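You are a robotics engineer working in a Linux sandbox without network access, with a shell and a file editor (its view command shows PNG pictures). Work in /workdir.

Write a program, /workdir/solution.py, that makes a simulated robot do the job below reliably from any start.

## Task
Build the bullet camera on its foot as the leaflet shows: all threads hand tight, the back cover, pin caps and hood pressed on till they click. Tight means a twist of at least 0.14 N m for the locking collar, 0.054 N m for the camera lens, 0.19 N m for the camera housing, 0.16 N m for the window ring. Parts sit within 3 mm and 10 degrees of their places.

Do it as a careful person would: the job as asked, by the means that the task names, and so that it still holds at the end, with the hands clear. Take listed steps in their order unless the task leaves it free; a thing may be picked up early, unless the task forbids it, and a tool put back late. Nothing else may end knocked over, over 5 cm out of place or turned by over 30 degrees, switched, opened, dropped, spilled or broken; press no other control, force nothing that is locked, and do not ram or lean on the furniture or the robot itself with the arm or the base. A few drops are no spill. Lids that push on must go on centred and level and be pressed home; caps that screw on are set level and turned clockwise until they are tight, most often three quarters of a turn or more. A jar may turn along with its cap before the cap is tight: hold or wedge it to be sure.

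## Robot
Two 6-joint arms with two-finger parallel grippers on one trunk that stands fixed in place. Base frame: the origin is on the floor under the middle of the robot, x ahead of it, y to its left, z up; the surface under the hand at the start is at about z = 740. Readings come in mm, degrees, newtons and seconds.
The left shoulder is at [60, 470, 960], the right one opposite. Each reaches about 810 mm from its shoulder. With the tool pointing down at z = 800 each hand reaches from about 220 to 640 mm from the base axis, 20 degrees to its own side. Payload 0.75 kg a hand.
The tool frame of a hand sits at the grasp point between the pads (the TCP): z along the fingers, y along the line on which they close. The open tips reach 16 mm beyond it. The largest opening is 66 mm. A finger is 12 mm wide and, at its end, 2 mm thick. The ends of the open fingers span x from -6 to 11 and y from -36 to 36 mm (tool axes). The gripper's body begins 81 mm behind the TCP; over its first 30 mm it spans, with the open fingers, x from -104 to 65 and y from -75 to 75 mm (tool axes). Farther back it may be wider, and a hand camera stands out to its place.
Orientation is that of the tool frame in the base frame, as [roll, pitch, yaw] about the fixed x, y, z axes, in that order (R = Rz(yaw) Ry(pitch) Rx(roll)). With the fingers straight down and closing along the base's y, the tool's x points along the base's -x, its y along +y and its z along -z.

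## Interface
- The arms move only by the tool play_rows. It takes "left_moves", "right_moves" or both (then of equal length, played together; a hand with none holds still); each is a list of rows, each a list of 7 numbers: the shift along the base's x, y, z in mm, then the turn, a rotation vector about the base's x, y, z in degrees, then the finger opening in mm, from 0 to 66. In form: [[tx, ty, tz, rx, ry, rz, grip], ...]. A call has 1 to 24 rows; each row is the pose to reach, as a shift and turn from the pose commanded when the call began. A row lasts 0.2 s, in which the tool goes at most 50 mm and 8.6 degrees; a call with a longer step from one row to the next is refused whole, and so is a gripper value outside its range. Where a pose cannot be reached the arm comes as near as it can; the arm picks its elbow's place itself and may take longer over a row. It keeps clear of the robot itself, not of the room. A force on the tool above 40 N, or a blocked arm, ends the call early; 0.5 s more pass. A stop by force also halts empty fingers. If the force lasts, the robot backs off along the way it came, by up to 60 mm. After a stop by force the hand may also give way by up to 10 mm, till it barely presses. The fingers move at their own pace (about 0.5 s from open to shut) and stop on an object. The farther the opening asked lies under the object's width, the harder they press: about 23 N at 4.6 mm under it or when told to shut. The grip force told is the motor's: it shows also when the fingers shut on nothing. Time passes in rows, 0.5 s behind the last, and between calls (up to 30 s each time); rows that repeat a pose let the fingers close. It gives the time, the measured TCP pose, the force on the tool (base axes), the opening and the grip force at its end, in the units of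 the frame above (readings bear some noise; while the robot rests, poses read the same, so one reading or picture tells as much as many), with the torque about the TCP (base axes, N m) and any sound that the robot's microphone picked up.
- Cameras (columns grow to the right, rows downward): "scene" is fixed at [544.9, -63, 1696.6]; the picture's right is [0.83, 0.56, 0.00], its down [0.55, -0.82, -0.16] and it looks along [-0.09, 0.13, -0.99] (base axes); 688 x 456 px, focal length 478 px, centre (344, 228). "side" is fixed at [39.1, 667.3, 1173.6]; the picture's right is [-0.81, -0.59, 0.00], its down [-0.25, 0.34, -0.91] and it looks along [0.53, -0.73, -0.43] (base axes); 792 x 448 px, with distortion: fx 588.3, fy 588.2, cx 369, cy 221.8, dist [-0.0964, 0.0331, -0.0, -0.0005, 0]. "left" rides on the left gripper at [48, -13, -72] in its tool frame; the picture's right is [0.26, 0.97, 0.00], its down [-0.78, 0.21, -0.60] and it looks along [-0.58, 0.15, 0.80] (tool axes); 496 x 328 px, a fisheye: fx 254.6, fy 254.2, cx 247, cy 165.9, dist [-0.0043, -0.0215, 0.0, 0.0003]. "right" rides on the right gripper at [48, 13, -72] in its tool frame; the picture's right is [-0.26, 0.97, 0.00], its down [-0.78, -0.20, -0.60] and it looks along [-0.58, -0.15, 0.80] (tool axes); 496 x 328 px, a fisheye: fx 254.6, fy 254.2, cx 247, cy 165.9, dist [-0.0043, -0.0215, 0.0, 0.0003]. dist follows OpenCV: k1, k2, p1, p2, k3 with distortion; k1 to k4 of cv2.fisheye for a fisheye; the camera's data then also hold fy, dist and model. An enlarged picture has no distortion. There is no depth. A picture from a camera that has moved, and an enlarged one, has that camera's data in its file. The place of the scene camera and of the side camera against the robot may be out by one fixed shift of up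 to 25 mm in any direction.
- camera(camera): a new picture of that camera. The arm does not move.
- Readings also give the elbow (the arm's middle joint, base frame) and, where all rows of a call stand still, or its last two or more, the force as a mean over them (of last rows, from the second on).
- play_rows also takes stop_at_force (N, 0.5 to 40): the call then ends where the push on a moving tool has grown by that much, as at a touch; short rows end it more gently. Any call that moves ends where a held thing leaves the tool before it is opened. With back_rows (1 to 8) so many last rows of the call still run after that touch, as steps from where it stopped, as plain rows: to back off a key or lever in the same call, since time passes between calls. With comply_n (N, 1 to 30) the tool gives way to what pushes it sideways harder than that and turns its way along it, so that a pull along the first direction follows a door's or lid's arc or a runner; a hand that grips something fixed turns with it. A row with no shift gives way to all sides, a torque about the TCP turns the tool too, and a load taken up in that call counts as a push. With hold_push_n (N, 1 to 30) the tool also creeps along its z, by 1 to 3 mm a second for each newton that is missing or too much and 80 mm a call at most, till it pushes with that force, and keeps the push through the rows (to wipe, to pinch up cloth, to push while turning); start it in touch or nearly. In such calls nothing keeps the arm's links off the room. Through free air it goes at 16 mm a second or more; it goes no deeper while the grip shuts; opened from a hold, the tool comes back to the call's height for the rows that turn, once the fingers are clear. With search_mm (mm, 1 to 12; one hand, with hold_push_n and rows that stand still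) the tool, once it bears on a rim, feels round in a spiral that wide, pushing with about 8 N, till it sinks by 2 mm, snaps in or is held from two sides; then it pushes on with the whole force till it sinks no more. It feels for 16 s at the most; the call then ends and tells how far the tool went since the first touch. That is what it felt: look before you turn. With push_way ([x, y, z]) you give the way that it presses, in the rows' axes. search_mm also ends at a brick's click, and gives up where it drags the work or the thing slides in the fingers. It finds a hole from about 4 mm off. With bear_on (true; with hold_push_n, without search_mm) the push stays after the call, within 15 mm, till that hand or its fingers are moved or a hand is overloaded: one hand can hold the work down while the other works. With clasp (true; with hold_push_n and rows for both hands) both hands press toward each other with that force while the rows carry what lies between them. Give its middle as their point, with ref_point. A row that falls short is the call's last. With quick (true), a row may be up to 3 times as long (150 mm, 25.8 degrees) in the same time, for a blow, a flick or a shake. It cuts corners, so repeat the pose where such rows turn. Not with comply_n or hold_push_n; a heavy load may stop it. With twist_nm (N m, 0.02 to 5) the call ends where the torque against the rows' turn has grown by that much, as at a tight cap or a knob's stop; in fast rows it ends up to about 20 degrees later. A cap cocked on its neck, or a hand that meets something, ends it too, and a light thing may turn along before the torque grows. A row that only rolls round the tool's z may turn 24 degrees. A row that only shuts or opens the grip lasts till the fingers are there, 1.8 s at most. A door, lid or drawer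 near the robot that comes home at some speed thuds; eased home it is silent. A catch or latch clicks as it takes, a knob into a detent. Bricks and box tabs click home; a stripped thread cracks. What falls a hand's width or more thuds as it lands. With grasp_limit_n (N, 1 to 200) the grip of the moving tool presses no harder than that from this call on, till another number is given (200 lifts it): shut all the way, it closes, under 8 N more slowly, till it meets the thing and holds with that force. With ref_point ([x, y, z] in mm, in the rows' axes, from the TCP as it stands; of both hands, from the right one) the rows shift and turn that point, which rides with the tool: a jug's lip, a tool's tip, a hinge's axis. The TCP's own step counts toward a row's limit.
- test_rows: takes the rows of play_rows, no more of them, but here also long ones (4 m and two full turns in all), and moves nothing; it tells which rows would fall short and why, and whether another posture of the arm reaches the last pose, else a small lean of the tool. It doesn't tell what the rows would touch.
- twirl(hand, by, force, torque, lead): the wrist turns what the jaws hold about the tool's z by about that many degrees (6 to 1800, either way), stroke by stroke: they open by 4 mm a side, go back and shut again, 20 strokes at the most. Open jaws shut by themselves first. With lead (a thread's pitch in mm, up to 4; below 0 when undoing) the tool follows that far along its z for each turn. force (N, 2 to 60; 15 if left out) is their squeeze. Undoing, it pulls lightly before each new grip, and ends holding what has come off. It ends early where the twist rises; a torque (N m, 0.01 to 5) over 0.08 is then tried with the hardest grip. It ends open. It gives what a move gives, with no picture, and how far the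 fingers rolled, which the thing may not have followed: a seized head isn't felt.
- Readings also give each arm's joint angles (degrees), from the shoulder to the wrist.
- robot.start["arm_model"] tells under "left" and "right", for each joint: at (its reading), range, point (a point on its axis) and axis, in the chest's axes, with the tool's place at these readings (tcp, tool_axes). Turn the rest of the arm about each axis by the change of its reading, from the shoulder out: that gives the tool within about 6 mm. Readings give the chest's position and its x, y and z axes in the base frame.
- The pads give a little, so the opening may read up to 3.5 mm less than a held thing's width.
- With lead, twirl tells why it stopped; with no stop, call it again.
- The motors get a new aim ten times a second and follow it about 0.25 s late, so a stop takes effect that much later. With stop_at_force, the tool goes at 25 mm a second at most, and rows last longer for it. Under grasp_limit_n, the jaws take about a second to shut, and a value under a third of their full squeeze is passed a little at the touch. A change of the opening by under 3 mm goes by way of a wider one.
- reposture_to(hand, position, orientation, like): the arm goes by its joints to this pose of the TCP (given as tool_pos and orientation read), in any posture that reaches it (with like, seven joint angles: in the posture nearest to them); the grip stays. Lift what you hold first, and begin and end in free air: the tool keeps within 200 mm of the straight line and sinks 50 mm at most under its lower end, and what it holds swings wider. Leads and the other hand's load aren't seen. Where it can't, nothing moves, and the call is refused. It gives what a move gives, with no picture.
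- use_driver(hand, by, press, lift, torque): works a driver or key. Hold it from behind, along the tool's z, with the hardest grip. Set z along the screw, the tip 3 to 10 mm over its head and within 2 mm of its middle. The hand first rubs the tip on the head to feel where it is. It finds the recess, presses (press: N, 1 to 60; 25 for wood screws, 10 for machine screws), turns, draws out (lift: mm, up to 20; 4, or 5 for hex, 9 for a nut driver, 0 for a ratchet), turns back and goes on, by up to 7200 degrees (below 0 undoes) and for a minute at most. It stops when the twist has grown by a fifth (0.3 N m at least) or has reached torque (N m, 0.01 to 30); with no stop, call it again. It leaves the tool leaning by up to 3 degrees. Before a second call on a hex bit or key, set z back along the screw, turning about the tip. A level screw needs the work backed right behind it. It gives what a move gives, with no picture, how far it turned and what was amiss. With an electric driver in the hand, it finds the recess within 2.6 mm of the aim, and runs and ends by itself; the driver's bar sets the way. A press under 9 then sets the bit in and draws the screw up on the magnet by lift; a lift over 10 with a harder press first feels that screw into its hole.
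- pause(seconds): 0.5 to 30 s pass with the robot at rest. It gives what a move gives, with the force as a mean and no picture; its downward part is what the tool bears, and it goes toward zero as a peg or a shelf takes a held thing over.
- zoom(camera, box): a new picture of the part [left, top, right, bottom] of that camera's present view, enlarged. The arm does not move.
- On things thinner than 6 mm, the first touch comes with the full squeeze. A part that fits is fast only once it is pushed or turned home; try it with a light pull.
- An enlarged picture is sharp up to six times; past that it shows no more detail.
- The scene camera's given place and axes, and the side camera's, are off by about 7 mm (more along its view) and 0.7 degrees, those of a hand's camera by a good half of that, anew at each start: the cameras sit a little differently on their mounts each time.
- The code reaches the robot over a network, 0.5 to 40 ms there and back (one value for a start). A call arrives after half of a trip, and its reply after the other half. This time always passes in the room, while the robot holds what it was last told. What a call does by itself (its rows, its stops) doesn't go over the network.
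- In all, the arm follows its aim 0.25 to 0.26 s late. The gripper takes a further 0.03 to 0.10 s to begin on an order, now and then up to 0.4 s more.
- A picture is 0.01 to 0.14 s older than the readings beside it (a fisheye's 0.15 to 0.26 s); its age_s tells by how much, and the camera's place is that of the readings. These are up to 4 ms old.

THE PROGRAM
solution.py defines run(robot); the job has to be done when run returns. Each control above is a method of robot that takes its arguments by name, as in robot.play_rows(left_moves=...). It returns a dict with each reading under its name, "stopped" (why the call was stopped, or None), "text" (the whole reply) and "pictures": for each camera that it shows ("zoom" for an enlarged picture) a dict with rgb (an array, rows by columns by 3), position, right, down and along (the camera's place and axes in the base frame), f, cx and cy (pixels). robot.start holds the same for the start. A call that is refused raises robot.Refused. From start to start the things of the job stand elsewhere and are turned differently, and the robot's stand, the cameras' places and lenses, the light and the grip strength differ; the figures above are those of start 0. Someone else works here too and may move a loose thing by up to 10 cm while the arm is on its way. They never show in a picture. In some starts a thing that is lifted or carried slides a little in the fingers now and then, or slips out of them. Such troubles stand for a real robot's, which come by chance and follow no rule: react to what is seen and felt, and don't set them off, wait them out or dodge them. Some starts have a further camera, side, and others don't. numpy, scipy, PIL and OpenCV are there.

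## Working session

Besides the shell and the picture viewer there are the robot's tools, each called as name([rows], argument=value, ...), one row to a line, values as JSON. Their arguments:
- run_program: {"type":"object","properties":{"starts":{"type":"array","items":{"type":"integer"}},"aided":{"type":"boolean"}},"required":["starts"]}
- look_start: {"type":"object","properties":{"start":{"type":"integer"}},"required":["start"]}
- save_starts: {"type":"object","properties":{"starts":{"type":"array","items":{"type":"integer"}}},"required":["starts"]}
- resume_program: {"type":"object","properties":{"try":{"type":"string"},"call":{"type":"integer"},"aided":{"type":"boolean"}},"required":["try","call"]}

Start 0 reads:
time: 0.0
left_tool_pos: [319.9, 151.0, 1013.6]
left_orientation: [179.1, -0.7, 179.8]
left_force: [0.1, 0.4, 0.0]
left_moment: [-0.02, 0.0, 0.01]
left_grip_width: 66.0
left_gripper_force: 0.0
left_joint angles: [50.8, 11.3, 0.0, 84.3, 0.0, 85.6, 50.6]
left_elbow: [134.1, 378.9, 1243.1]
right_tool_pos: [341.5, -85.6, 1035.9]
right_orientation: [-179.0, -0.8, -179.7]
right_force: [0.5, 0.2, 0.5]
right_moment: [-0.04, -0.01, 0.02]
right_grip_width: 66.0
right_gripper_force: 0.0
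right_joint angles: [53.8, 25.4, 0.0, 58.8, 0.0, 97.0, 53.4]
right_elbow: [168.0, -323.0, 1204.9]
chest position: [-0.1, 0.1, 960.0]
chest axes: [[1.0, 0.0, 0.0], [0.0, 1.0, 0.0], [0.0, 0.0, 1.0]]
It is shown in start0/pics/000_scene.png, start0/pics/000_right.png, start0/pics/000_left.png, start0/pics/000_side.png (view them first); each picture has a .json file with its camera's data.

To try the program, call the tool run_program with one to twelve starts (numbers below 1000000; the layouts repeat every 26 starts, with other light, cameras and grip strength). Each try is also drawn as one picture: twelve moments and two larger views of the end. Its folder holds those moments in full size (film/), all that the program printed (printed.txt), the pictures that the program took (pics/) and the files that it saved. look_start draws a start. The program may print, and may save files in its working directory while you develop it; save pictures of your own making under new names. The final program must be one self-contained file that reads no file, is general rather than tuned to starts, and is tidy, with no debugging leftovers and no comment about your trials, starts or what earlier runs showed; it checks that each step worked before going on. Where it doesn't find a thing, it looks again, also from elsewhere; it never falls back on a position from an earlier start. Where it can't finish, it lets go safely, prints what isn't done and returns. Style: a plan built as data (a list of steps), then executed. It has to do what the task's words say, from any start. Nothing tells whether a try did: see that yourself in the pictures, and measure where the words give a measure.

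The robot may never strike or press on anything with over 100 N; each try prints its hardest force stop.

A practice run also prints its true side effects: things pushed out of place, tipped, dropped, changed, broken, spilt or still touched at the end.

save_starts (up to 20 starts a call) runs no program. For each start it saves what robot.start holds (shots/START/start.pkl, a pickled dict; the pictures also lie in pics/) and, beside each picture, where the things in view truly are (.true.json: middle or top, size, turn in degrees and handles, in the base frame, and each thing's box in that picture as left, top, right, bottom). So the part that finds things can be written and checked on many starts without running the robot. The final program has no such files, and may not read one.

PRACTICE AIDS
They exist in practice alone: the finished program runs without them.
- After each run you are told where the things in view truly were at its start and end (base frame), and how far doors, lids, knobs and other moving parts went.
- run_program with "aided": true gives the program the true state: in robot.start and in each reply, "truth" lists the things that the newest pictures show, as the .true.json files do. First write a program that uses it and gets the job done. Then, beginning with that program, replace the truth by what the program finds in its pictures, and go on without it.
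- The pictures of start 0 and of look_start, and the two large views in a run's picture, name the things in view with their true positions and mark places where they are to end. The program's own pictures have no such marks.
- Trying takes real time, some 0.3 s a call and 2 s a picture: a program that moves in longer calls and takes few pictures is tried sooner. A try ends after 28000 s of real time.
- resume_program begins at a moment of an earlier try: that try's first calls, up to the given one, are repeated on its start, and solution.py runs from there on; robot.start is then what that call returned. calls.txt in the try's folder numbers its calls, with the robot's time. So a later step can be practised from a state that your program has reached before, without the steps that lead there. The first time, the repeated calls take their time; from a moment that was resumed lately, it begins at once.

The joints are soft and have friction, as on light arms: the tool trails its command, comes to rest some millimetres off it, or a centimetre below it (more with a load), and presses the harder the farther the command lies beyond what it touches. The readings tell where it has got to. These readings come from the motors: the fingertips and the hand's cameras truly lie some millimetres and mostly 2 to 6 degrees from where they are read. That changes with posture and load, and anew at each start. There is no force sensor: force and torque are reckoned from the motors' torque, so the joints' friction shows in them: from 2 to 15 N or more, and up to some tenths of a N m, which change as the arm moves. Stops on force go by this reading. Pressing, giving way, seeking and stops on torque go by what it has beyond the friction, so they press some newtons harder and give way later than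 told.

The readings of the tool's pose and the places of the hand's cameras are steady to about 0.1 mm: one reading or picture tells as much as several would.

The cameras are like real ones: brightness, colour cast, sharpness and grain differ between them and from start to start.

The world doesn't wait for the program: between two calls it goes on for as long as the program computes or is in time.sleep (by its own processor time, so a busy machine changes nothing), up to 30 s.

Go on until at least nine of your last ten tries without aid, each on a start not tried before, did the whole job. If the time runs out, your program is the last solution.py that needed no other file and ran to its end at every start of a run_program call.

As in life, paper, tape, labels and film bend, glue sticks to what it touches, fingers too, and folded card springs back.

```bash
cd /workdir; ls -laR . | head -60; nproc; free -g; python3 -V; pip list 2>/dev/null
```

```text
.:
total 16
drwxr-xr-x  4 agent agent 4096 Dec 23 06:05 .
drwxr-xr-x 22 root  root  4096 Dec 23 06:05 ..
drwxr-xr-x  2 agent agent 4096 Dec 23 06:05 pics
drwxr-xr-x  3 agent agent 4096 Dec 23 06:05 start0

./pics:
total 8
drwxr-xr-x 2 agent agent 4096 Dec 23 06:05 .
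drwxr-xr-x 4 agent agent 4096 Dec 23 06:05 ..

./start0:
total 12
drwxr-xr-x 3 agent agent 4096 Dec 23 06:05 .
drwxr-xr-x 4 agent agent 4096 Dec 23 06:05 ..
drwxr-xr-x 2 agent agent 4096 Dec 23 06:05 pics

./start0/pics:
total 1520
drwxr-xr-x 2 agent agent   4096 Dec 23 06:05 .
drwxr-xr-x 3 agent agent   4096 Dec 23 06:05 ..
-rw-r--r-- 1 agent agent    269 Jan  1  1970 000_left.json
-rw-r--r-- 1 agent agent 225227 Jan  1  1970 000_left.png
-rw-r--r-- 1 agent agent    271 Jan  1  1970 000_right.json
-rw-r--r-- 1 agent agent 283357 Jan  1  1970 000_right.png
-rw-r--r-- 1 agent agent    194 Jan  1  1970 000_scene.json
-rw-r--r-- 1 agent agent 518588 Jan  1  1970 000_scene.png
-rw-r--r-- 1 agent agent    272 Jan  1  1970 000_side.json
-rw-r--r-- 1 agent agent 498605 Jan  1  1970 000_side.png
2
               total        used        free      shared  buff/cache   available
Mem:               3           0           3           0           0           3
Swap:              0           0           0
Python 3.13.15
```

View /workdir/start0/pics/000_scene.png

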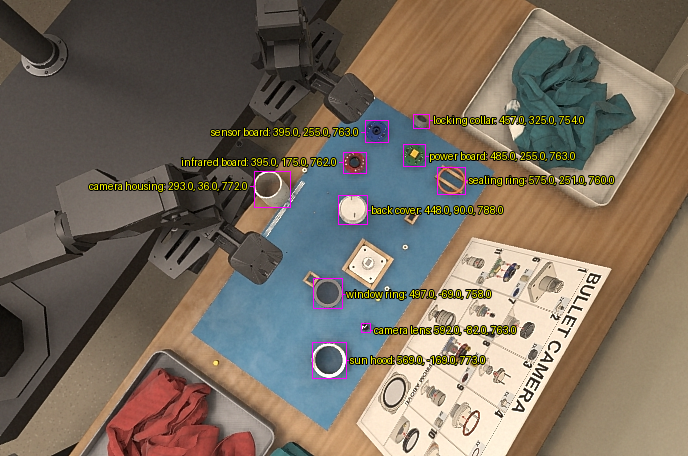

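View /workdir/start0/pics/000_right.png

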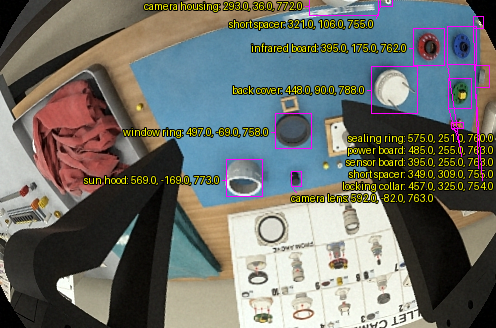

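View /workdir/start0/pics/000_left.png

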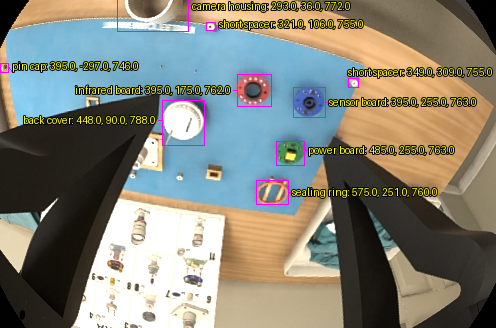

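View /workdir/start0/pics/000_side.png

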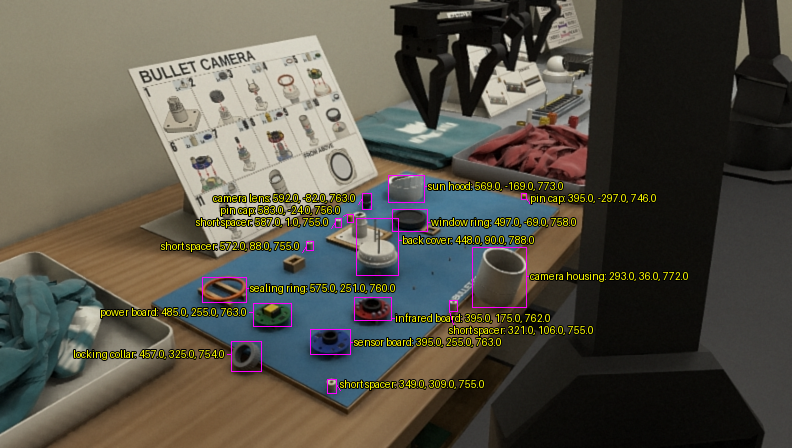

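save_starts(starts=[0,1,2,3,4,5,6,7,8,9,10,11,12,13,14,15,16,17,18,19])

```text
shots/0: start.pkl, pics/000_scene.true.json, pics/000_right.true.json, pics/000_left.true.json, pics/000_side.true.json
shots/1: start.pkl, pics/000_scene.true.json, pics/000_right.true.json, pics/000_left.true.json, pics/000_side.true.json
shots/2: start.pkl, pics/000_scene.true.json, pics/000_right.true.json, pics/000_left.true.json, pics/000_side.true.json
shots/3: start.pkl, pics/000_scene.true.json, pics/000_right.true.json, pics/000_left.true.json, pics/000_side.true.json
shots/4: start.pkl, pics/000_scene.true.json, pics/000_right.true.json, pics/000_left.true.json, pics/000_side.true.json
shots/5: start.pkl, pics/000_scene.true.json, pics/000_right.true.json, pics/000_left.true.json, pics/000_side.true.json
shots/6: start.pkl, pics/000_scene.true.json, pics/000_right.true.json, pics/000_left.true.json, pics/000_side.true.json
shots/7: start.pkl, pics/000_scene.true.json, pics/000_right.true.json, pics/000_left.true.json, pics/000_side.true.json
shots/8: start.pkl, pics/000_scene.true.json, pics/000_right.true.json, pics/000_left.true.json, pics/000_side.true.json
shots/9: start.pkl, pics/000_scene.true.json, pics/000_right.true.json, pics/000_left.true.json, pics/000_side.true.json
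shots/10: start.pkl, pics/000_scene.true.json, pics/000_right.true.json, pics/000_left.true.json, pics/000_side.true.json
shots/11: start.pkl, pics/000_scene.true.json, pics/000_right.true.json, pics/000_left.true.json, pics/000_side.true.json
shots/12: start.pkl, pics/000_scene.true.json, pics/000_right.true.json, pics/000_left.true.json, pics/000_side.true.json
shots/13: start.pkl, pics/000_scene.true.json, pics/000_right.true.json, pics/000_left.true.json, pics/000_side.true.json
shots/14: start.pkl, pics/000_scene.true.json, pics/000_right.true.json, pics/000_left.true.json, pics/000_side.true.json
shots/15: start.pkl, pics/000_scene.true.json, pics/000_right.true.json, pics/000_left.true.json, pics/000_side.true.json
shots/16: start.pkl, pics/000_scene.true.json, pics/000_right.true.json, pics/000_left.true.json, pics/000_side.true.json
shots/17: start.pkl, pics/000_scene.true.json, pics/000_right.true.json, pics/000_left.true.json, pics/000_side.true.json
shots/18: start.pkl, pics/000_scene.true.json, pics/000_right.true.json, pics/000_left.true.json, pics/000_side.true.json
shots/19: start.pkl, pics/000_scene.true.json, pics/000_right.true.json, pics/000_left.true.json, pics/000_side.true.json
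```

save_starts(starts=[20,21,22,23,24,25])

```text
shots/20: start.pkl, pics/000_scene.true.json, pics/000_right.true.json, pics/000_left.true.json, pics/000_side.true.json
shots/21: start.pkl, pics/000_scene.true.json, pics/000_right.true.json, pics/000_left.true.json, pics/000_side.true.json
shots/22: start.pkl, pics/000_scene.true.json, pics/000_right.true.json, pics/000_left.true.json, pics/000_side.true.json
shots/23: start.pkl, pics/000_scene.true.json, pics/000_right.true.json, pics/000_left.true.json, pics/000_side.true.json
shots/24: start.pkl, pics/000_scene.true.json, pics/000_right.true.json, pics/000_left.true.json, pics/000_side.true.json
shots/25: start.pkl, pics/000_scene.true.json, pics/000_right.true.json, pics/000_left.true.json, pics/000_side.true.json
```

```bash
cd /workdir; mkdir -p dev; cat > dev/tab.py <<'E'
import json,glob,pickle
for s in range(26):
    st=pickle.load(open(f'shots/{s}/start.pkl','rb'))
    T={}
    al=[]
    for f in glob.glob(f'shots/{s}/pics/*.true.json'):
        for t in json.load(open(f))['things']:
            T[(t['name'],tuple(t['centre']))]=t
    print('== start',s,list(st['pictures']),st['left_tool_pos'],st['right_tool_pos'],st['chest position'], st['pictures']['scene']['position'], st['pictures']['scene']['rgb'].shape,st['pictures']['scene']['f'],st['pictures']['left']['rgb'].shape,st['pictures']['left']['f'])
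    print('   '+'; '.join(f"{k[0]} {[int(x) for x in t['centre']]} y{t['yaw']:.0f}"+(f" TILT{t['tilt']}" if t['tilt'] else '') for k,t in sorted(T.items())))
E
python3 dev/tab.py
```

```text
== start 0 ['scene', 'right', 'left', 'side'] [319.9, 151.0, 1013.6] [341.5, -85.6, 1035.9] [-0.1, 0.1, 960.0] [ 544.9  -63.  1696.6] (456, 688, 3) 478.2 (328, 496, 3) 254.6
   back cover [448, 90, 788] y-46; camera housing [293, 36, 772] y152 TILT12; camera lens [592, -82, 763] y124; infrared board [395, 175, 762] y-90; locking collar [457, 325, 754] y-105 TILT39; pin cap [395, -297, 746] y66; pin cap [583, -24, 756] y-91; power board [485, 255, 763] y-90; sealing ring [575, 251, 760] y-90; sensor board [395, 255, 763] y-90; short spacer [321, 106, 755] y12; short spacer [349, 309, 755] y-35; short spacer [572, 88, 755] y-71; short spacer [587, 1, 755] y-150; sun hood [569, -169, 773] y66; window ring [497, -69, 758] y-19
== start 1 ['scene', 'right', 'left', 'side'] [428.5, 398.9, 994.3] [286.6, -20.0, 996.8] [0.1, -0.1, 959.9] [ 101.2  126.7 1694.4] (456, 688, 3) 617.3 (328, 496, 3) 254.6
   back cover [476, 25, 788] y92; camera housing [634, 95, 777] y-98; camera lens [329, 20, 763] y-37; infrared board [395, 275, 762] y-90; locking collar [580, 424, 754] y-77 TILT41; pin cap [414, 146, 756] y-96; pin cap [650, -144, 744] y-95 TILT88; power board [485, 355, 763] y-90; sealing ring [575, 351, 760] y-90; sensor board [395, 355, 763] y-90; short spacer [305, 54, 745] y-94; short spacer [339, 57, 755] y-86; short spacer [345, 88, 755] y106; short spacer [523, 303, 755] y148; sun hood [609, -67, 773] y-41; window ring [370, -154, 758] y15
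== start 2 ['scene', 'right', 'left', 'side'] [310.5, 169.8, 1052.0] [330.8, -123.6, 1030.4] [0.0, 0.2, 960.1] [ 637.5  213.3 1640.7] (456, 688, 3) 556.5 (328, 496, 3) 254.6
   back cover [613, 113, 788] y-88; camera housing [325, -219, 777] y92; camera lens [463, -140, 763] y60; infrared board [395, 175, 762] y-90; locking collar [538, -119, 756] y-149; pin cap [340, -168, 756] y-104; pin cap [455, 31, 756] y123; power board [485, 255, 763] y-90; sealing ring [575, 251, 760] y-90; sensor board [395, 255, 763] y-90; short spacer [353, 65, 755] y-36; short spacer [354, 287, 755] y67; short spacer [491, -38, 755] y-168; short spacer [610, -89, 755] y-68; sun hood [562, -191, 773] y-105; window ring [322, -39, 758] y133
== start 3 ['scene', 'right', 'left', 'side'] [391.1, 225.7, 1033.2] [328.7, -127.6, 1002.3] [0.0, -0.0, 960.1] [ 459.5  -95.7 1702.3] (456, 688, 3) 447.6 (328, 496, 3) 254.6
   back cover [565, 177, 788] y-13; camera foot [530, 20, 771] y-90; camera housing [598, -108, 777] y-19; camera kit board [480, 20, 752] y-90; camera lens [533, -149, 763] y87; infrared board [395, 175, 762] y-90; locking collar [444, -142, 756] y-36; pin cap [538, -290, 744] y179 TILT88; power board [485, 255, 763] y-90; sealing ring [575, 251, 760] y-90; sensor board [395, 255, 763] y-90; short spacer [295, 153, 745] y-26; short spacer [497, -133, 755] y-38; short spacer [582, -42, 755] y41; sun hood [418, 50, 773] y-137; window ring [367, -233, 758] y95
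== start 4 ['scene', 'right', 'left', 'side'] [321.6, 147.1, 1006.8] [322.7, -143.5, 1061.1] [-0.1, 0.1, 960.0] [ 709.1  186.2 1714.5] (456, 688, 3) 577.5 (328, 496, 3) 254.6
   back cover [291, 187, 769] y56 TILT45; camera housing [305, -32, 774] y-165 TILT16; camera lens [679, -187, 748] y-17 TILT90; infrared board [395, 225, 762] y-90; locking collar [503, 9, 756] y158; pin cap [312, 260, 744] y-81 TILT90; pin cap [626, -222, 756] y-178; power board [485, 305, 763] y-90; sealing ring [575, 301, 760] y-90; sensor board [395, 305, 763] y-90; short spacer [294, 366, 745] y-104; short spacer [326, -121, 755] y46; short spacer [418, -8, 755] y90; short spacer [582, 44, 755] y52; sun hood [535, -210, 773] y-4; window ring [491, -72, 758] y-3
== start 5 ['scene', 'right', 'left', 'side'] [386.1, 287.8, 1018.9] [280.1, -69.1, 1058.7] [0.0, 0.3, 959.9] [ 243.8 -205.  1694.3] (456, 688, 3) 470.7 (328, 496, 3) 254.6
   back cover [612, 61, 788] y-47; camera housing [345, -210, 777] y1; camera lens [311, 161, 753] y45; infrared board [395, 175, 762] y-90; locking collar [290, 212, 746] y-79; pin cap [327, -121, 756] y178; pin cap [579, -77, 756] y39; power board [485, 255, 763] y-90; sealing ring [575, 251, 760] y-90; sensor board [395, 255, 763] y-90; short spacer [340, 312, 755] y65; short spacer [394, -225, 755] y-144; short spacer [436, 285, 755] y42; short spacer [612, 167, 755] y106; sun hood [526, -203, 773] y111; window ring [397, -64, 758] y140
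== start 6 ['scene', 'right', 'left', 'side'] [275.4, 90.0, 1053.3] [362.0, -207.8, 994.8] [-0.0, 0.1, 960.0] [ 321.8 -114.6 1744.8] (456, 688, 3) 499.6 (328, 496, 3) 254.6
   back cover [364, 3, 778] y88; camera housing [444, -296, 777] y88; camera lens [659, -199, 763] y89; infrared board [445, 125, 762] y-90; locking collar [366, -187, 754] y-105 TILT41; pin cap [468, 52, 756] y-128; pin cap [520, -27, 756] y-14; power board [535, 205, 763] y-90; sealing ring [625, 201, 760] y-90; sensor board [445, 205, 763] y-90; short spacer [383, -284, 755] y-85; short spacer [446, -164, 755] y-80; short spacer [530, -337, 744] y148 TILT90; short spacer [645, 262, 755] y-156; sun hood [614, -288, 773] y91; window ring [361, -92, 755] y-173 TILT19
== start 7 ['scene', 'right', 'left', 'side'] [434.5, 332.2, 1040.1] [334.7, -109.5, 988.3] [-0.0, -0.2, 959.9] [ 231.8  162.1 1756.2] (456, 688, 3) 493.0 (328, 496, 3) 254.6
   back cover [651, 286, 778] y82; camera housing [292, -111, 772] y-149 TILT11; camera lens [416, -94, 763] y21; infrared board [395, 175, 762] y-90; locking collar [340, 41, 756] y-63; pin cap [326, 198, 756] y-113; pin cap [410, 90, 756] y-9; power board [485, 255, 763] y-90; sealing ring [575, 251, 760] y-90; sensor board [395, 255, 763] y-90; short spacer [287, 4, 745] y174; short spacer [348, 109, 755] y127; short spacer [400, -197, 755] y139; short spacer [475, 359, 745] y42; sun hood [633, -269, 770] y173 TILT14; window ring [486, -98, 758] y46
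== start 8 ['scene', 'right', 'left', 'side'] [324.7, 139.7, 994.5] [312.3, -166.3, 1055.5] [0.2, -0.1, 959.9] [ -28.3 -231.  2024.1] (456, 688, 3) 626.4 (328, 496, 3) 254.6
   back cover [303, 80, 778] y-105; camera housing [330, -101, 777] y-116; camera lens [304, -170, 753] y168; infrared board [395, 125, 762] y-90; locking collar [468, -33, 756] y30; pin cap [481, -298, 756] y-52; pin cap [545, 70, 756] y64; power board [485, 205, 763] y-90; sealing ring [575, 201, 760] y-90; sensor board [395, 205, 763] y-90; short spacer [288, 28, 745] y-9; short spacer [458, 135, 755] y-133; short spacer [515, -77, 755] y83; short spacer [576, -20, 755] y-173; sun hood [601, -285, 773] y-16; window ring [312, -259, 756] y76 TILT21
== start 9 ['scene', 'right', 'left', 'side'] [357.9, 215.8, 1030.8] [336.5, -105.7, 1015.6] [0.1, 0.1, 960.0] [ 260.6 -106.  1735.7] (456, 688, 3) 413.7 (328, 496, 3) 254.6
   back cover [322, 174, 788] y20; camera housing [331, -94, 777] y-17; camera lens [413, -113, 763] y-51; infrared board [395, 175, 762] y-90; locking collar [330, 2, 756] y167; pin cap [301, -175, 746] y-172; pin cap [445, 167, 756] y155; power board [485, 255, 763] y-90; sealing ring [575, 251, 760] y-90; sensor board [395, 255, 763] y-90; short spacer [347, 96, 755] y-21; short spacer [462, 140, 755] y-97; short spacer [476, 0, 755] y23; short spacer [614, 192, 755] y20; sun hood [383, -263, 773] y79; window ring [597, -105, 758] y-60
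== start 10 ['scene', 'right', 'left', 'side'] [354.7, 221.1, 1070.6] [394.7, -131.2, 962.2] [0.1, 0.1, 959.9] [ 294.7  -41.7 1713.5] (456, 688, 3) 405.9 (328, 496, 3) 254.6
   back cover [620, 59, 788] y-38; camera housing [619, -66, 777] y13; camera lens [516, -75, 763] y77; infrared board [395, 175, 762] y-90; locking collar [506, 316, 756] y74; pin cap [303, -111, 746] y-7; pin cap [309, -155, 744] y113 TILT88; power board [485, 255, 763] y-90; sealing ring [575, 251, 760] y-90; sensor board [395, 255, 763] y-90; short spacer [291, 278, 745] y-32; short spacer [296, 102, 745] y93; short spacer [352, 139, 755] y-94; short spacer [412, -189, 755] y82; sun hood [387, 43, 773] y177; window ring [384, -254, 758] y66
== start 11 ['scene', 'right', 'left', 'side'] [339.8, 97.4, 1007.6] [368.5, -196.2, 1009.3] [0.0, -0.0, 960.1] [ 115.2 -436.7 1987.6] (456, 688, 3) 626.4 (328, 496, 3) 254.6
   back cover [329, -142, 788] y-5; camera housing [522, -260, 777] y19; camera lens [461, -399, 753] y57; infrared board [395, 75, 762] y-90; locking collar [311, 136, 752] y140 TILT27; pin cap [296, 45, 746] y-26; pin cap [375, -37, 756] y8; power board [485, 155, 763] y-90; sealing ring [575, 151, 760] y-90; sensor board [395, 155, 763] y-90; short spacer [307, -277, 745] y-30; short spacer [520, 26, 755] y-108; short spacer [564, 98, 755] y128; short spacer [634, -111, 755] y87; sun hood [392, -328, 773] y166; window ring [411, -108, 758] y-47
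== start 12 ['scene', 'right', 'left', 'side'] [428.2, 395.9, 995.1] [342.8, -80.4, 998.7] [0.1, -0.1, 959.9] [ 318.5 -702.5 1071.6] (456, 688, 3) 626.4 (328, 496, 3) 254.6
   back cover [576, 203, 788] y-56; camera housing [461, -140, 777] y105; camera lens [435, -60, 763] y-175; infrared board [395, 275, 762] y-90; locking collar [289, 279, 746] y-146; pin cap [391, -150, 756] y-8; pin cap [627, -186, 746] y78; power board [485, 355, 763] y-90; sealing ring [575, 351, 760] y-90; sensor board [395, 355, 763] y-90; short spacer [352, 248, 755] y50; short spacer [399, -120, 755] y110; short spacer [482, 52, 755] y20; short spacer [549, -60, 755] y-144; sun hood [367, 96, 773] y-154; window ring [328, -64, 758] y152
== start 13 ['scene', 'right', 'left', 'side'] [365.4, 202.3, 1042.8] [343.9, -74.4, 1000.2] [0.1, 0.0, 960.1] [ 645.2  183.5 2053.3] (456, 688, 3) 626.4 (328, 496, 3) 254.6
   back cover [509, 4, 788] y24; camera housing [433, -171, 777] y-90; camera lens [446, 300, 763] y-43; infrared board [395, 275, 762] y-90; locking collar [501, -121, 756] y-12; pin cap [493, -169, 756] y7; pin cap [508, -195, 746] y-39; power board [485, 355, 763] y-90; sealing ring [575, 351, 760] y-90; sensor board [395, 355, 763] y-90; short spacer [296, 81, 745] y-68; short spacer [329, -122, 755] y-71; short spacer [464, -87, 755] y-86; short spacer [593, -48, 755] y172; sun hood [355, -45, 773] y117; window ring [310, 140, 755] y83 TILT19
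== start 14 ['scene', 'right', 'left', 'side'] [343.3, 238.7, 1048.3] [335.1, -108.5, 995.0] [0.1, 0.1, 959.9] [ 241.7  -18.6 1732.6] (456, 688, 3) 476.7 (328, 496, 3) 254.6
   back cover [295, 143, 778] y-154; camera housing [306, -197, 774] y-17 TILT17; camera lens [324, -103, 763] y-50; infrared board [395, 175, 762] y-90; locking collar [472, -170, 756] y55; pin cap [394, 73, 756] y152; pin cap [599, 157, 756] y-123; power board [485, 255, 763] y-90; sealing ring [575, 251, 760] y-90; sensor board [395, 255, 763] y-90; short spacer [343, 29, 755] y-166; short spacer [356, 88, 755] y-54; short spacer [609, 73, 755] y120; short spacer [632, -214, 755] y-105; sun hood [478, -253, 773] y116; window ring [564, -138, 758] y-101
== start 15 ['scene', 'right', 'left', 'side'] [305.1, 179.7, 1080.3] [335.2, -109.3, 1040.2] [0.2, 0.0, 960.0] [ 180.4 -226.3 1712.8] (456, 688, 3) 511.9 (328, 496, 3) 254.6
   back cover [582, 112, 788] y6; camera housing [539, -147, 777] y19; camera kit board [480, 20, 752] y-90; camera lens [619, -207, 763] y95; infrared board [395, 175, 762] y-90; locking collar [361, 89, 756] y136; pin cap [332, -97, 756] y-107; pin cap [455, -158, 756] y35; power board [485, 255, 763] y-90; sealing ring [575, 251, 760] y-90; sensor board [395, 255, 763] y-90; short spacer [293, 100, 745] y-100; short spacer [307, 238, 744] y-88 TILT90; short spacer [650, 269, 745] y21; sun hood [540, -261, 773] y95; window ring [440, 75, 758] y-103
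== start 16 ['scene', 'right', 'left', 'side'] [403.8, 213.5, 985.1] [277.0, -81.3, 1063.9] [-0.0, 0.1, 960.2] [ 230.8 -783.  1069. ] (456, 688, 3) 626.4 (328, 496, 3) 254.6
   back cover [327, 46, 788] y85; camera housing [507, 122, 777] y126; camera lens [490, -92, 763] y149; infrared board [395, 175, 762] y-90; locking collar [391, -110, 756] y-30; pin cap [347, 220, 756] y-9; pin cap [440, -219, 756] y157; power board [485, 255, 763] y-90; sealing ring [575, 251, 760] y-90; sensor board [395, 255, 763] y-90; short spacer [357, -219, 755] y27; short spacer [469, 188, 755] y-79; short spacer [490, -189, 755] y148; short spacer [545, 197, 755] y-178; sun hood [514, -264, 773] y-14; window ring [619, -18, 758] y49
== start 17 ['scene', 'right', 'left', 'side'] [321.9, 146.9, 1026.2] [330.7, -123.8, 1045.3] [-0.1, -0.0, 960.0] [ 213.2  -53.  1713.5] (456, 688, 3) 440.6 (328, 496, 3) 254.6
   back cover [298, -56, 778] y9; camera housing [597, -227, 777] y80; camera lens [609, -56, 763] y14; infrared board [395, 75, 762] y-90; locking collar [309, -147, 752] y-131 TILT25; pin cap [326, 12, 756] y-153; pin cap [605, -115, 756] y148; power board [485, 155, 763] y-90; sealing ring [575, 151, 760] y-90; sensor board [395, 155, 763] y-90; short spacer [291, 146, 745] y-115; short spacer [413, 253, 745] y-147; short spacer [436, -359, 755] y124; short spacer [481, -364, 755] y81; sun hood [495, -283, 773] y-10; window ring [304, -230, 754] y46 TILT16
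== start 18 ['scene', 'right', 'left', 'side'] [322.8, 143.2, 1002.7] [316.8, -157.8, 1027.2] [-0.0, -0.1, 960.1] [ -21.1  -65.6 2019.3] (456, 688, 3) 626.4 (328, 496, 3) 254.6
   back cover [433, 238, 778] y83; camera foot [530, -80, 771] y-90; camera housing [575, 10, 777] y-7; camera kit board [480, -80, 752] y-90; camera lens [542, -373, 763] y-88; infrared board [395, 75, 762] y-90; locking collar [455, -87, 756] y-102; pin cap [344, -109, 756] y-46; pin cap [437, 82, 756] y178; power board [485, 155, 763] y-90; sealing ring [575, 151, 760] y-90; sensor board [395, 155, 763] y-90; sun hood [327, -201, 773] y158; window ring [566, -253, 758] y13
== start 19 ['scene', 'right', 'left', 'side'] [282.6, 63.7, 1057.2] [308.2, -173.2, 1079.5] [0.2, 0.1, 959.9] [ 271.6 -105.6 1713.3] (456, 688, 3) 447.2 (328, 496, 3) 254.6
   back cover [629, -235, 788] y-7; camera housing [297, -200, 772] y-26 TILT13; camera kit board [480, -80, 752] y-90; camera lens [520, 88, 763] y51; infrared board [395, 75, 762] y-90; locking collar [347, -78, 756] y95; pin cap [427, -193, 756] y-136; pin cap [634, -325, 756] y32; power board [485, 155, 763] y-90; sealing ring [575, 151, 760] y-90; sensor board [395, 155, 763] y-90; short spacer [300, 53, 745] y-57; short spacer [410, -128, 755] y85; short spacer [614, -123, 755] y94; sun hood [540, -291, 773] y61; window ring [528, -192, 758] y-15
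== start 20 ['scene', 'right', 'left', 'side'] [315.5, 159.9, 1029.0] [336.3, -105.1, 1013.4] [-0.0, -0.1, 960.0] [ -27.2  -84.4 2009.6] (456, 688, 3) 626.4 (328, 496, 3) 254.6
   back cover [587, 48, 788] y-113; camera housing [343, -278, 777] y122; camera lens [423, -131, 763] y-124; infrared board [395, 75, 762] y-90; locking collar [305, -173, 751] y-59 TILT20; pin cap [333, 62, 756] y-78; pin cap [455, -366, 756] y-23; power board [485, 155, 763] y-90; sealing ring [575, 151, 760] y-90; sensor board [395, 155, 763] y-90; short spacer [336, -98, 755] y150; short spacer [437, 86, 755] y-144; short spacer [537, -153, 755] y127; short spacer [614, -61, 755] y-4; sun hood [625, -184, 773] y96; window ring [542, -355, 758] y27
== start 21 ['scene', 'right', 'left', 'side'] [354.8, 221.7, 1057.8] [275.2, -86.8, 1073.1] [0.0, -0.0, 960.1] [ 123.2 -145.7 2014.3] (456, 688, 3) 626.4 (328, 496, 3) 254.6
   back cover [622, 72, 788] y-33; camera housing [463, -271, 777] y-156; camera lens [570, -275, 763] y26; infrared board [395, 175, 762] y-90; locking collar [420, 40, 756] y176; pin cap [329, -140, 756] y-148; pin cap [525, 136, 756] y-96; power board [485, 255, 763] y-90; sealing ring [575, 251, 760] y-90; sensor board [395, 255, 763] y-90; short spacer [293, 138, 745] y36; short spacer [298, -112, 745] y72; short spacer [420, -133, 755] y68; short spacer [481, -95, 755] y33; sun hood [565, -215, 773] y-90; window ring [377, -225, 758] y-79
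== start 22 ['scene', 'right', 'left', 'side'] [392.9, 138.6, 961.4] [258.8, -129.1, 1091.2] [-0.0, -0.3, 960.0] [ 137.2  -97.5 1711.9] (456, 688, 3) 482.6 (328, 496, 3) 254.6
   back cover [304, 193, 778] y19; camera housing [582, -136, 777] y158; camera lens [287, 77, 753] y89; infrared board [395, 125, 762] y-90; locking collar [506, -98, 756] y-113; pin cap [322, -246, 756] y-69; pin cap [395, -329, 756] y-96; power board [485, 205, 763] y-90; sealing ring [575, 201, 760] y-90; sensor board [395, 205, 763] y-90; short spacer [301, 34, 745] y125; short spacer [365, 50, 755] y-111; short spacer [382, -39, 755] y147; short spacer [422, 18, 755] y-52; sun hood [531, -296, 773] y-161; window ring [326, -104, 758] y-97
== start 23 ['scene', 'right', 'left', 'side'] [385.8, 159.2, 962.2] [263.3, -119.2, 1076.3] [0.1, 0.1, 960.0] [ 525.5   65.5 1765.7] (456, 688, 3) 539.0 (328, 496, 3) 254.6
   back cover [568, -127, 788] y177; camera housing [544, -213, 777] y-70; camera kit board [480, 70, 752] y-90; camera lens [494, 228, 763] y168; infrared board [395, 225, 762] y-90; locking collar [549, 132, 756] y-154; pin cap [290, 112, 746] y125; power board [485, 305, 763] y-90; sealing ring [575, 301, 760] y-90; sensor board [395, 305, 763] y-90; short spacer [296, -109, 745] y53; short spacer [327, -100, 755] y-69; short spacer [329, -26, 755] y51; short spacer [590, 64, 755] y-154; sun hood [669, -206, 769] y48 TILT10; window ring [388, -158, 758] y27
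== start 24 ['scene', 'right', 'left', 'side'] [354.6, 221.3, 1019.5] [345.0, -67.9, 989.7] [0.0, 0.0, 959.9] [ 194.4  -63.5 1725.3] (456, 688, 3) 626.4 (328, 496, 3) 254.6
   back cover [619, 57, 788] y6; camera housing [357, 14, 777] y60; camera lens [524, 107, 763] y9; infrared board [395, 175, 762] y-90; locking collar [647, 142, 753] y75 TILT32; pin cap [298, -62, 746] y55; pin cap [460, 147, 756] y-50; power board [485, 255, 763] y-90; sealing ring [575, 251, 760] y-90; sensor board [395, 255, 763] y-90; short spacer [353, 142, 755] y87; short spacer [475, 33, 755] y53; short spacer [622, -169, 755] y-111; short spacer [637, -26, 755] y150; sun hood [541, -121, 773] y62; window ring [637, -236, 758] y77
== start 25 ['scene', 'right', 'left', 'side'] [322.7, 144.2, 1016.7] [320.5, -148.3, 1033.1] [0.1, -0.2, 959.9] [ 291.  -173.2 1683. ] (456, 688, 3) 503.2 (328, 496, 3) 254.6
   back cover [628, 125, 788] y-16; camera housing [613, 24, 777] y55; camera lens [623, -127, 763] y173; infrared board [395, 175, 762] y-90; locking collar [557, 107, 756] y60; pin cap [443, -298, 746] y-150; pin cap [564, -49, 756] y91; power board [485, 255, 763] y-90; sealing ring [575, 251, 760] y-90; sensor board [395, 255, 763] y-90; short spacer [323, 88, 755] y104; short spacer [393, -278, 755] y38; short spacer [432, -137, 755] y-161; short spacer [606, 199, 755] y-41; sun hood [586, -194, 773] y73; window ring [412, -11, 758] y120
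```

```bash
cd /workdir; cat > solution.py <<'E'
from PIL import Image
def run(robot):
    r=robot.zoom(camera='side',box=[120,30,390,260])
    print(r['text'])
    print({k:(v if k!='rgb' else v.shape) for k,v in r['pictures']['zoom'].items()})
    for box in ([135,75,265,175],[240,55,370,155],[160,135,290,235],[260,105,390,205]):
        r=robot.zoom(camera='side',box=box)
    for box in ([350,230,620,456],[455,235,575,335],[420,300,540,400],[380,350,500,456],[350,330,470,430], [330,225,410,305],[330,100,480,200],[320,180,430,240]):
        r=robot.zoom(camera='scene',box=box)
    for box in ([315,195,445,285],[190,265,420,400]):
        r=robot.zoom(camera='side',box=box)
E
```

```text
(no output)
```

run_program(starts=[0], aided=true)

```text
start 0: the program ran to its end; ended at 1 s after 15 calls; force stops 0; side effects: none; picture: runs/003_start0/film.png
truly, at the start (base frame, mm): sealing ring middle [575.0, 251.0, 760.0], turned -90.0 degrees; power board middle [485.0, 255.0, 763.0], turned -90.0 degrees; sensor board middle [395.0, 255.0, 763.0], turned -90.0 degrees; infrared board middle [395.0, 175.0, 762.0], turned -90.0 degrees; short spacer middle [321.0, 106.0, 755.0], turned 12.0 degrees; short spacer middle [349.0, 309.0, 755.0], turned -35.0 degrees; short spacer middle [572.0, 88.0, 755.0], turned -71.0 degrees; short spacer middle [587.0, 1.0, 755.0], turned -150.0 degrees; locking collar middle [457.0, 325.0, 754.0], turned -105.0 degrees; back cover middle [448.0, 90.0, 788.0], turned -46.0 degrees; camera lens middle [592.0, -82.0, 763.0], turned 124.0 degrees; pin cap middle [395.0, -297.0, 746.0], turned 66.0 degrees; pin cap middle [583.0, -24.0, 756.0], turned -91.0 degrees; camera housing middle [293.0, 36.0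, 772.0], turned 152.0 degrees; window ring middle [497.0, -69.0, 758.0], turned -19.0 degrees; sun hood middle [569.0, -169.0, 773.0], turned 66.0 degrees
truly, at the end (base frame, mm): sealing ring middle [575.0, 251.0, 760.0], turned -90.0 degrees; power board middle [485.0, 255.0, 763.0], turned -90.0 degrees; sensor board middle [395.0, 255.0, 763.0], turned -90.0 degrees; infrared board middle [395.0, 175.0, 762.0], turned -90.0 degrees; short spacer middle [321.0, 106.0, 755.0], turned 12.0 degrees; short spacer middle [349.0, 309.0, 755.0], turned -35.0 degrees; short spacer middle [572.0, 88.0, 755.0], turned -71.0 degrees; short spacer middle [587.0, 1.0, 755.0], turned -150.0 degrees; locking collar middle [457.0, 325.0, 754.0], turned -105.0 degrees; back cover middle [448.0, 90.0, 788.0], turned -46.0 degrees; camera lens middle [592.0, -82.0, 763.0], turned 124.0 degrees; pin cap middle [395.0, -297.0, 746.0], turned 66.0 degrees; pin cap middle [583.0, -24.0, 756.0], turned -91.0 degrees; camera housing middle [293.0, 36.0, 772.0], turned 152.0 degrees; window ring middle [497.0, -69.0, 758.0], turned -19.0 degrees; sun hood middle [569.0, -169.0, 773.0], turned 66.0 degrees
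1.90 times; it has an f, cx and cy of its own
{'position': array([  39.1,  667.3, 1173.6]), 'right': array([-0.8075, -0.5899,  0.    ]), 'down': array([-0.2509,  0.3434, -0.905 ]), 'along': array([ 0.5338, -0.7308, -0.4253]), 'f': 1116.0, 'cx': 618.0, 'cy': 373.3, 'age_s': 0.088, 'rgb': (447, 792, 3)}
```

```bash
cd /workdir; ls -R runs/003_start0 | head -80; cat runs/003_start0/calls.txt
```

```text
runs/003_start0:
calls.txt
film
film.png
pics
printed.txt
solution.py

runs/003_start0/film:
00_0s.png
01_0s.png
02_0s.png
03_0s.png
04_0s.png
05_0s.png
06_1s.png
07_1s.png
08_1s.png
09_1s.png
10_1s.png
11_1s.png

runs/003_start0/pics:
000_left.json
000_left.png
000_right.json
000_right.png
000_scene.json
000_scene.png
000_side.json
000_side.png
001_zoom.json
001_zoom.png
002_zoom.json
002_zoom.png
003_zoom.json
003_zoom.png
004_zoom.json
004_zoom.png
005_zoom.json
005_zoom.png
006_zoom.json
006_zoom.png
007_zoom.json
007_zoom.png
008_zoom.json
008_zoom.png
009_zoom.json
009_zoom.png
010_zoom.json
010_zoom.png
011_zoom.json
011_zoom.png
012_zoom.json
012_zoom.png
013_zoom.json
013_zoom.png
014_zoom.json
014_zoom.png
015_zoom.json
015_zoom.png
1 0.1 s zoom
2 0.1 s zoom
3 0.2 s zoom
4 0.2 s zoom
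5 0.3 s zoom
6 0.3 s zoom
7 0.4 s zoom
8 0.5 s zoom
9 0.5 s zoom
10 0.6 s zoom
11 0.6 s zoom
12 0.7 s zoom
13 0.7 s zoom
14 0.8 s zoom
15 0.8 s zoom
```

View /workdir/runs/003_start0/pics/001_zoom.png

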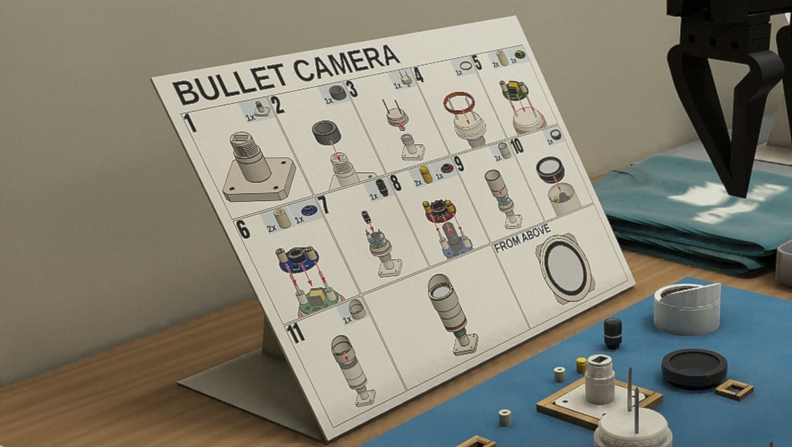

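View /workdir/runs/003_start0/pics/002_zoom.png

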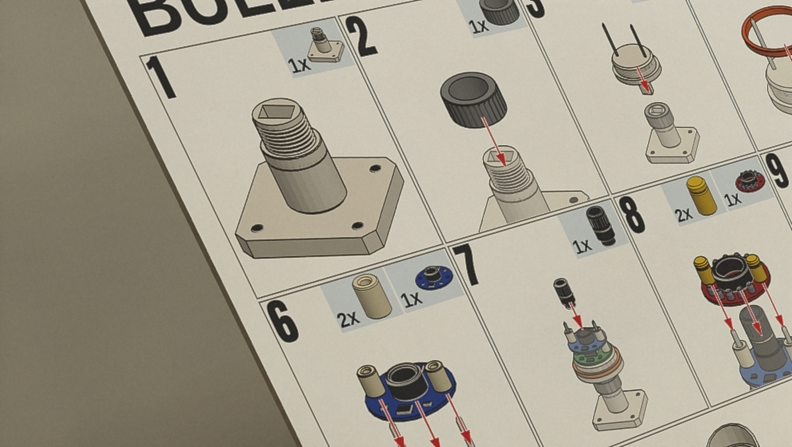

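View /workdir/runs/003_start0/pics/006_zoom.png

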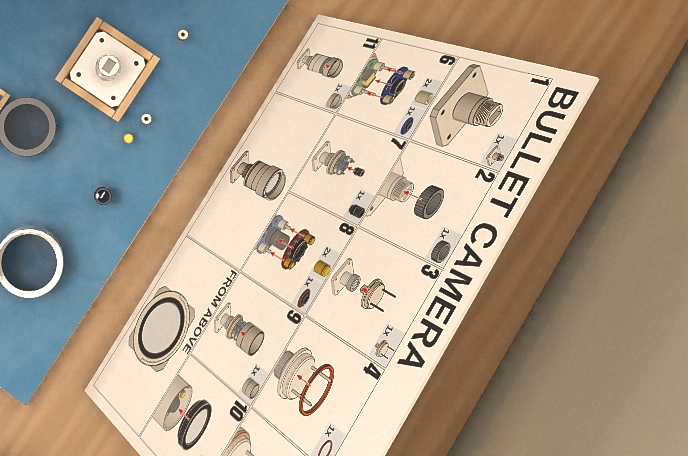

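View /workdir/runs/003_start0/film.png

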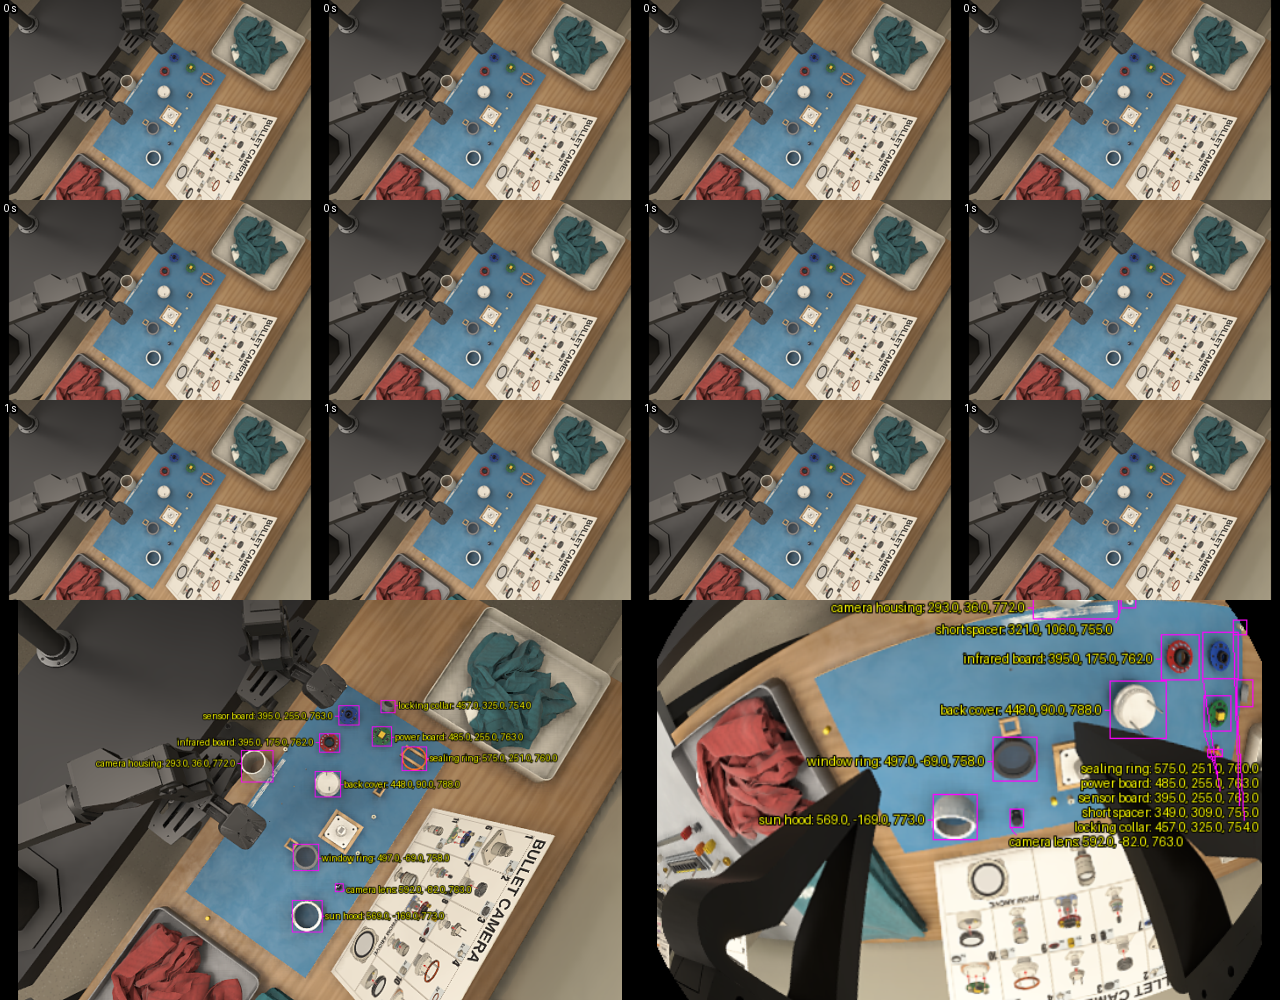

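```bash
cd /workdir; cat > dev/mont.py <<'E'
import sys
from PIL import Image, ImageDraw
def mont(files,out,cols=2,scale=1.0,label=True):
    ims=[Image.open(f).convert('RGB') for f in files]
    ims=[i.resize((int(i.width*scale),int(i.height*scale)),Image.LANCZOS) for i in ims]
    w=max(i.width for i in ims);h=max(i.height for i in ims)
    rows=(len(ims)+cols-1)//cols
    M=Image.new('RGB',(w*cols,h*rows))
    for k,i in enumerate(ims):
        if label: ImageDraw.Draw(i).text((3,3),'/'.join(files[k].split('/')[-3:]),fill=(255,255,0))
        M.paste(i,((k%cols)*w,(k//cols)*h))
    M.save(out)
if __name__=='__main__':
    mont(sys.argv[4:],sys.argv[1],int(sys.argv[2]),float(sys.argv[3]))
E
P=runs/003_start0/pics; python3 dev/mont.py /tmp/a.png 2 1 $P/003_zoom.png $P/004_zoom.png $P/005_zoom.png $P/014_zoom.png; python3 dev/mont.py /tmp/b.png 2 1 $P/007_zoom.png $P/008_zoom.png $P/009_zoom.png $P/010_zoom.png;python3 dev/mont.py /tmp/c.png 2 1 $P/011_zoom.png $P/012_zoom.png $P/013_zoom.png $P/015_zoom.png
```

```text
(no output)
```

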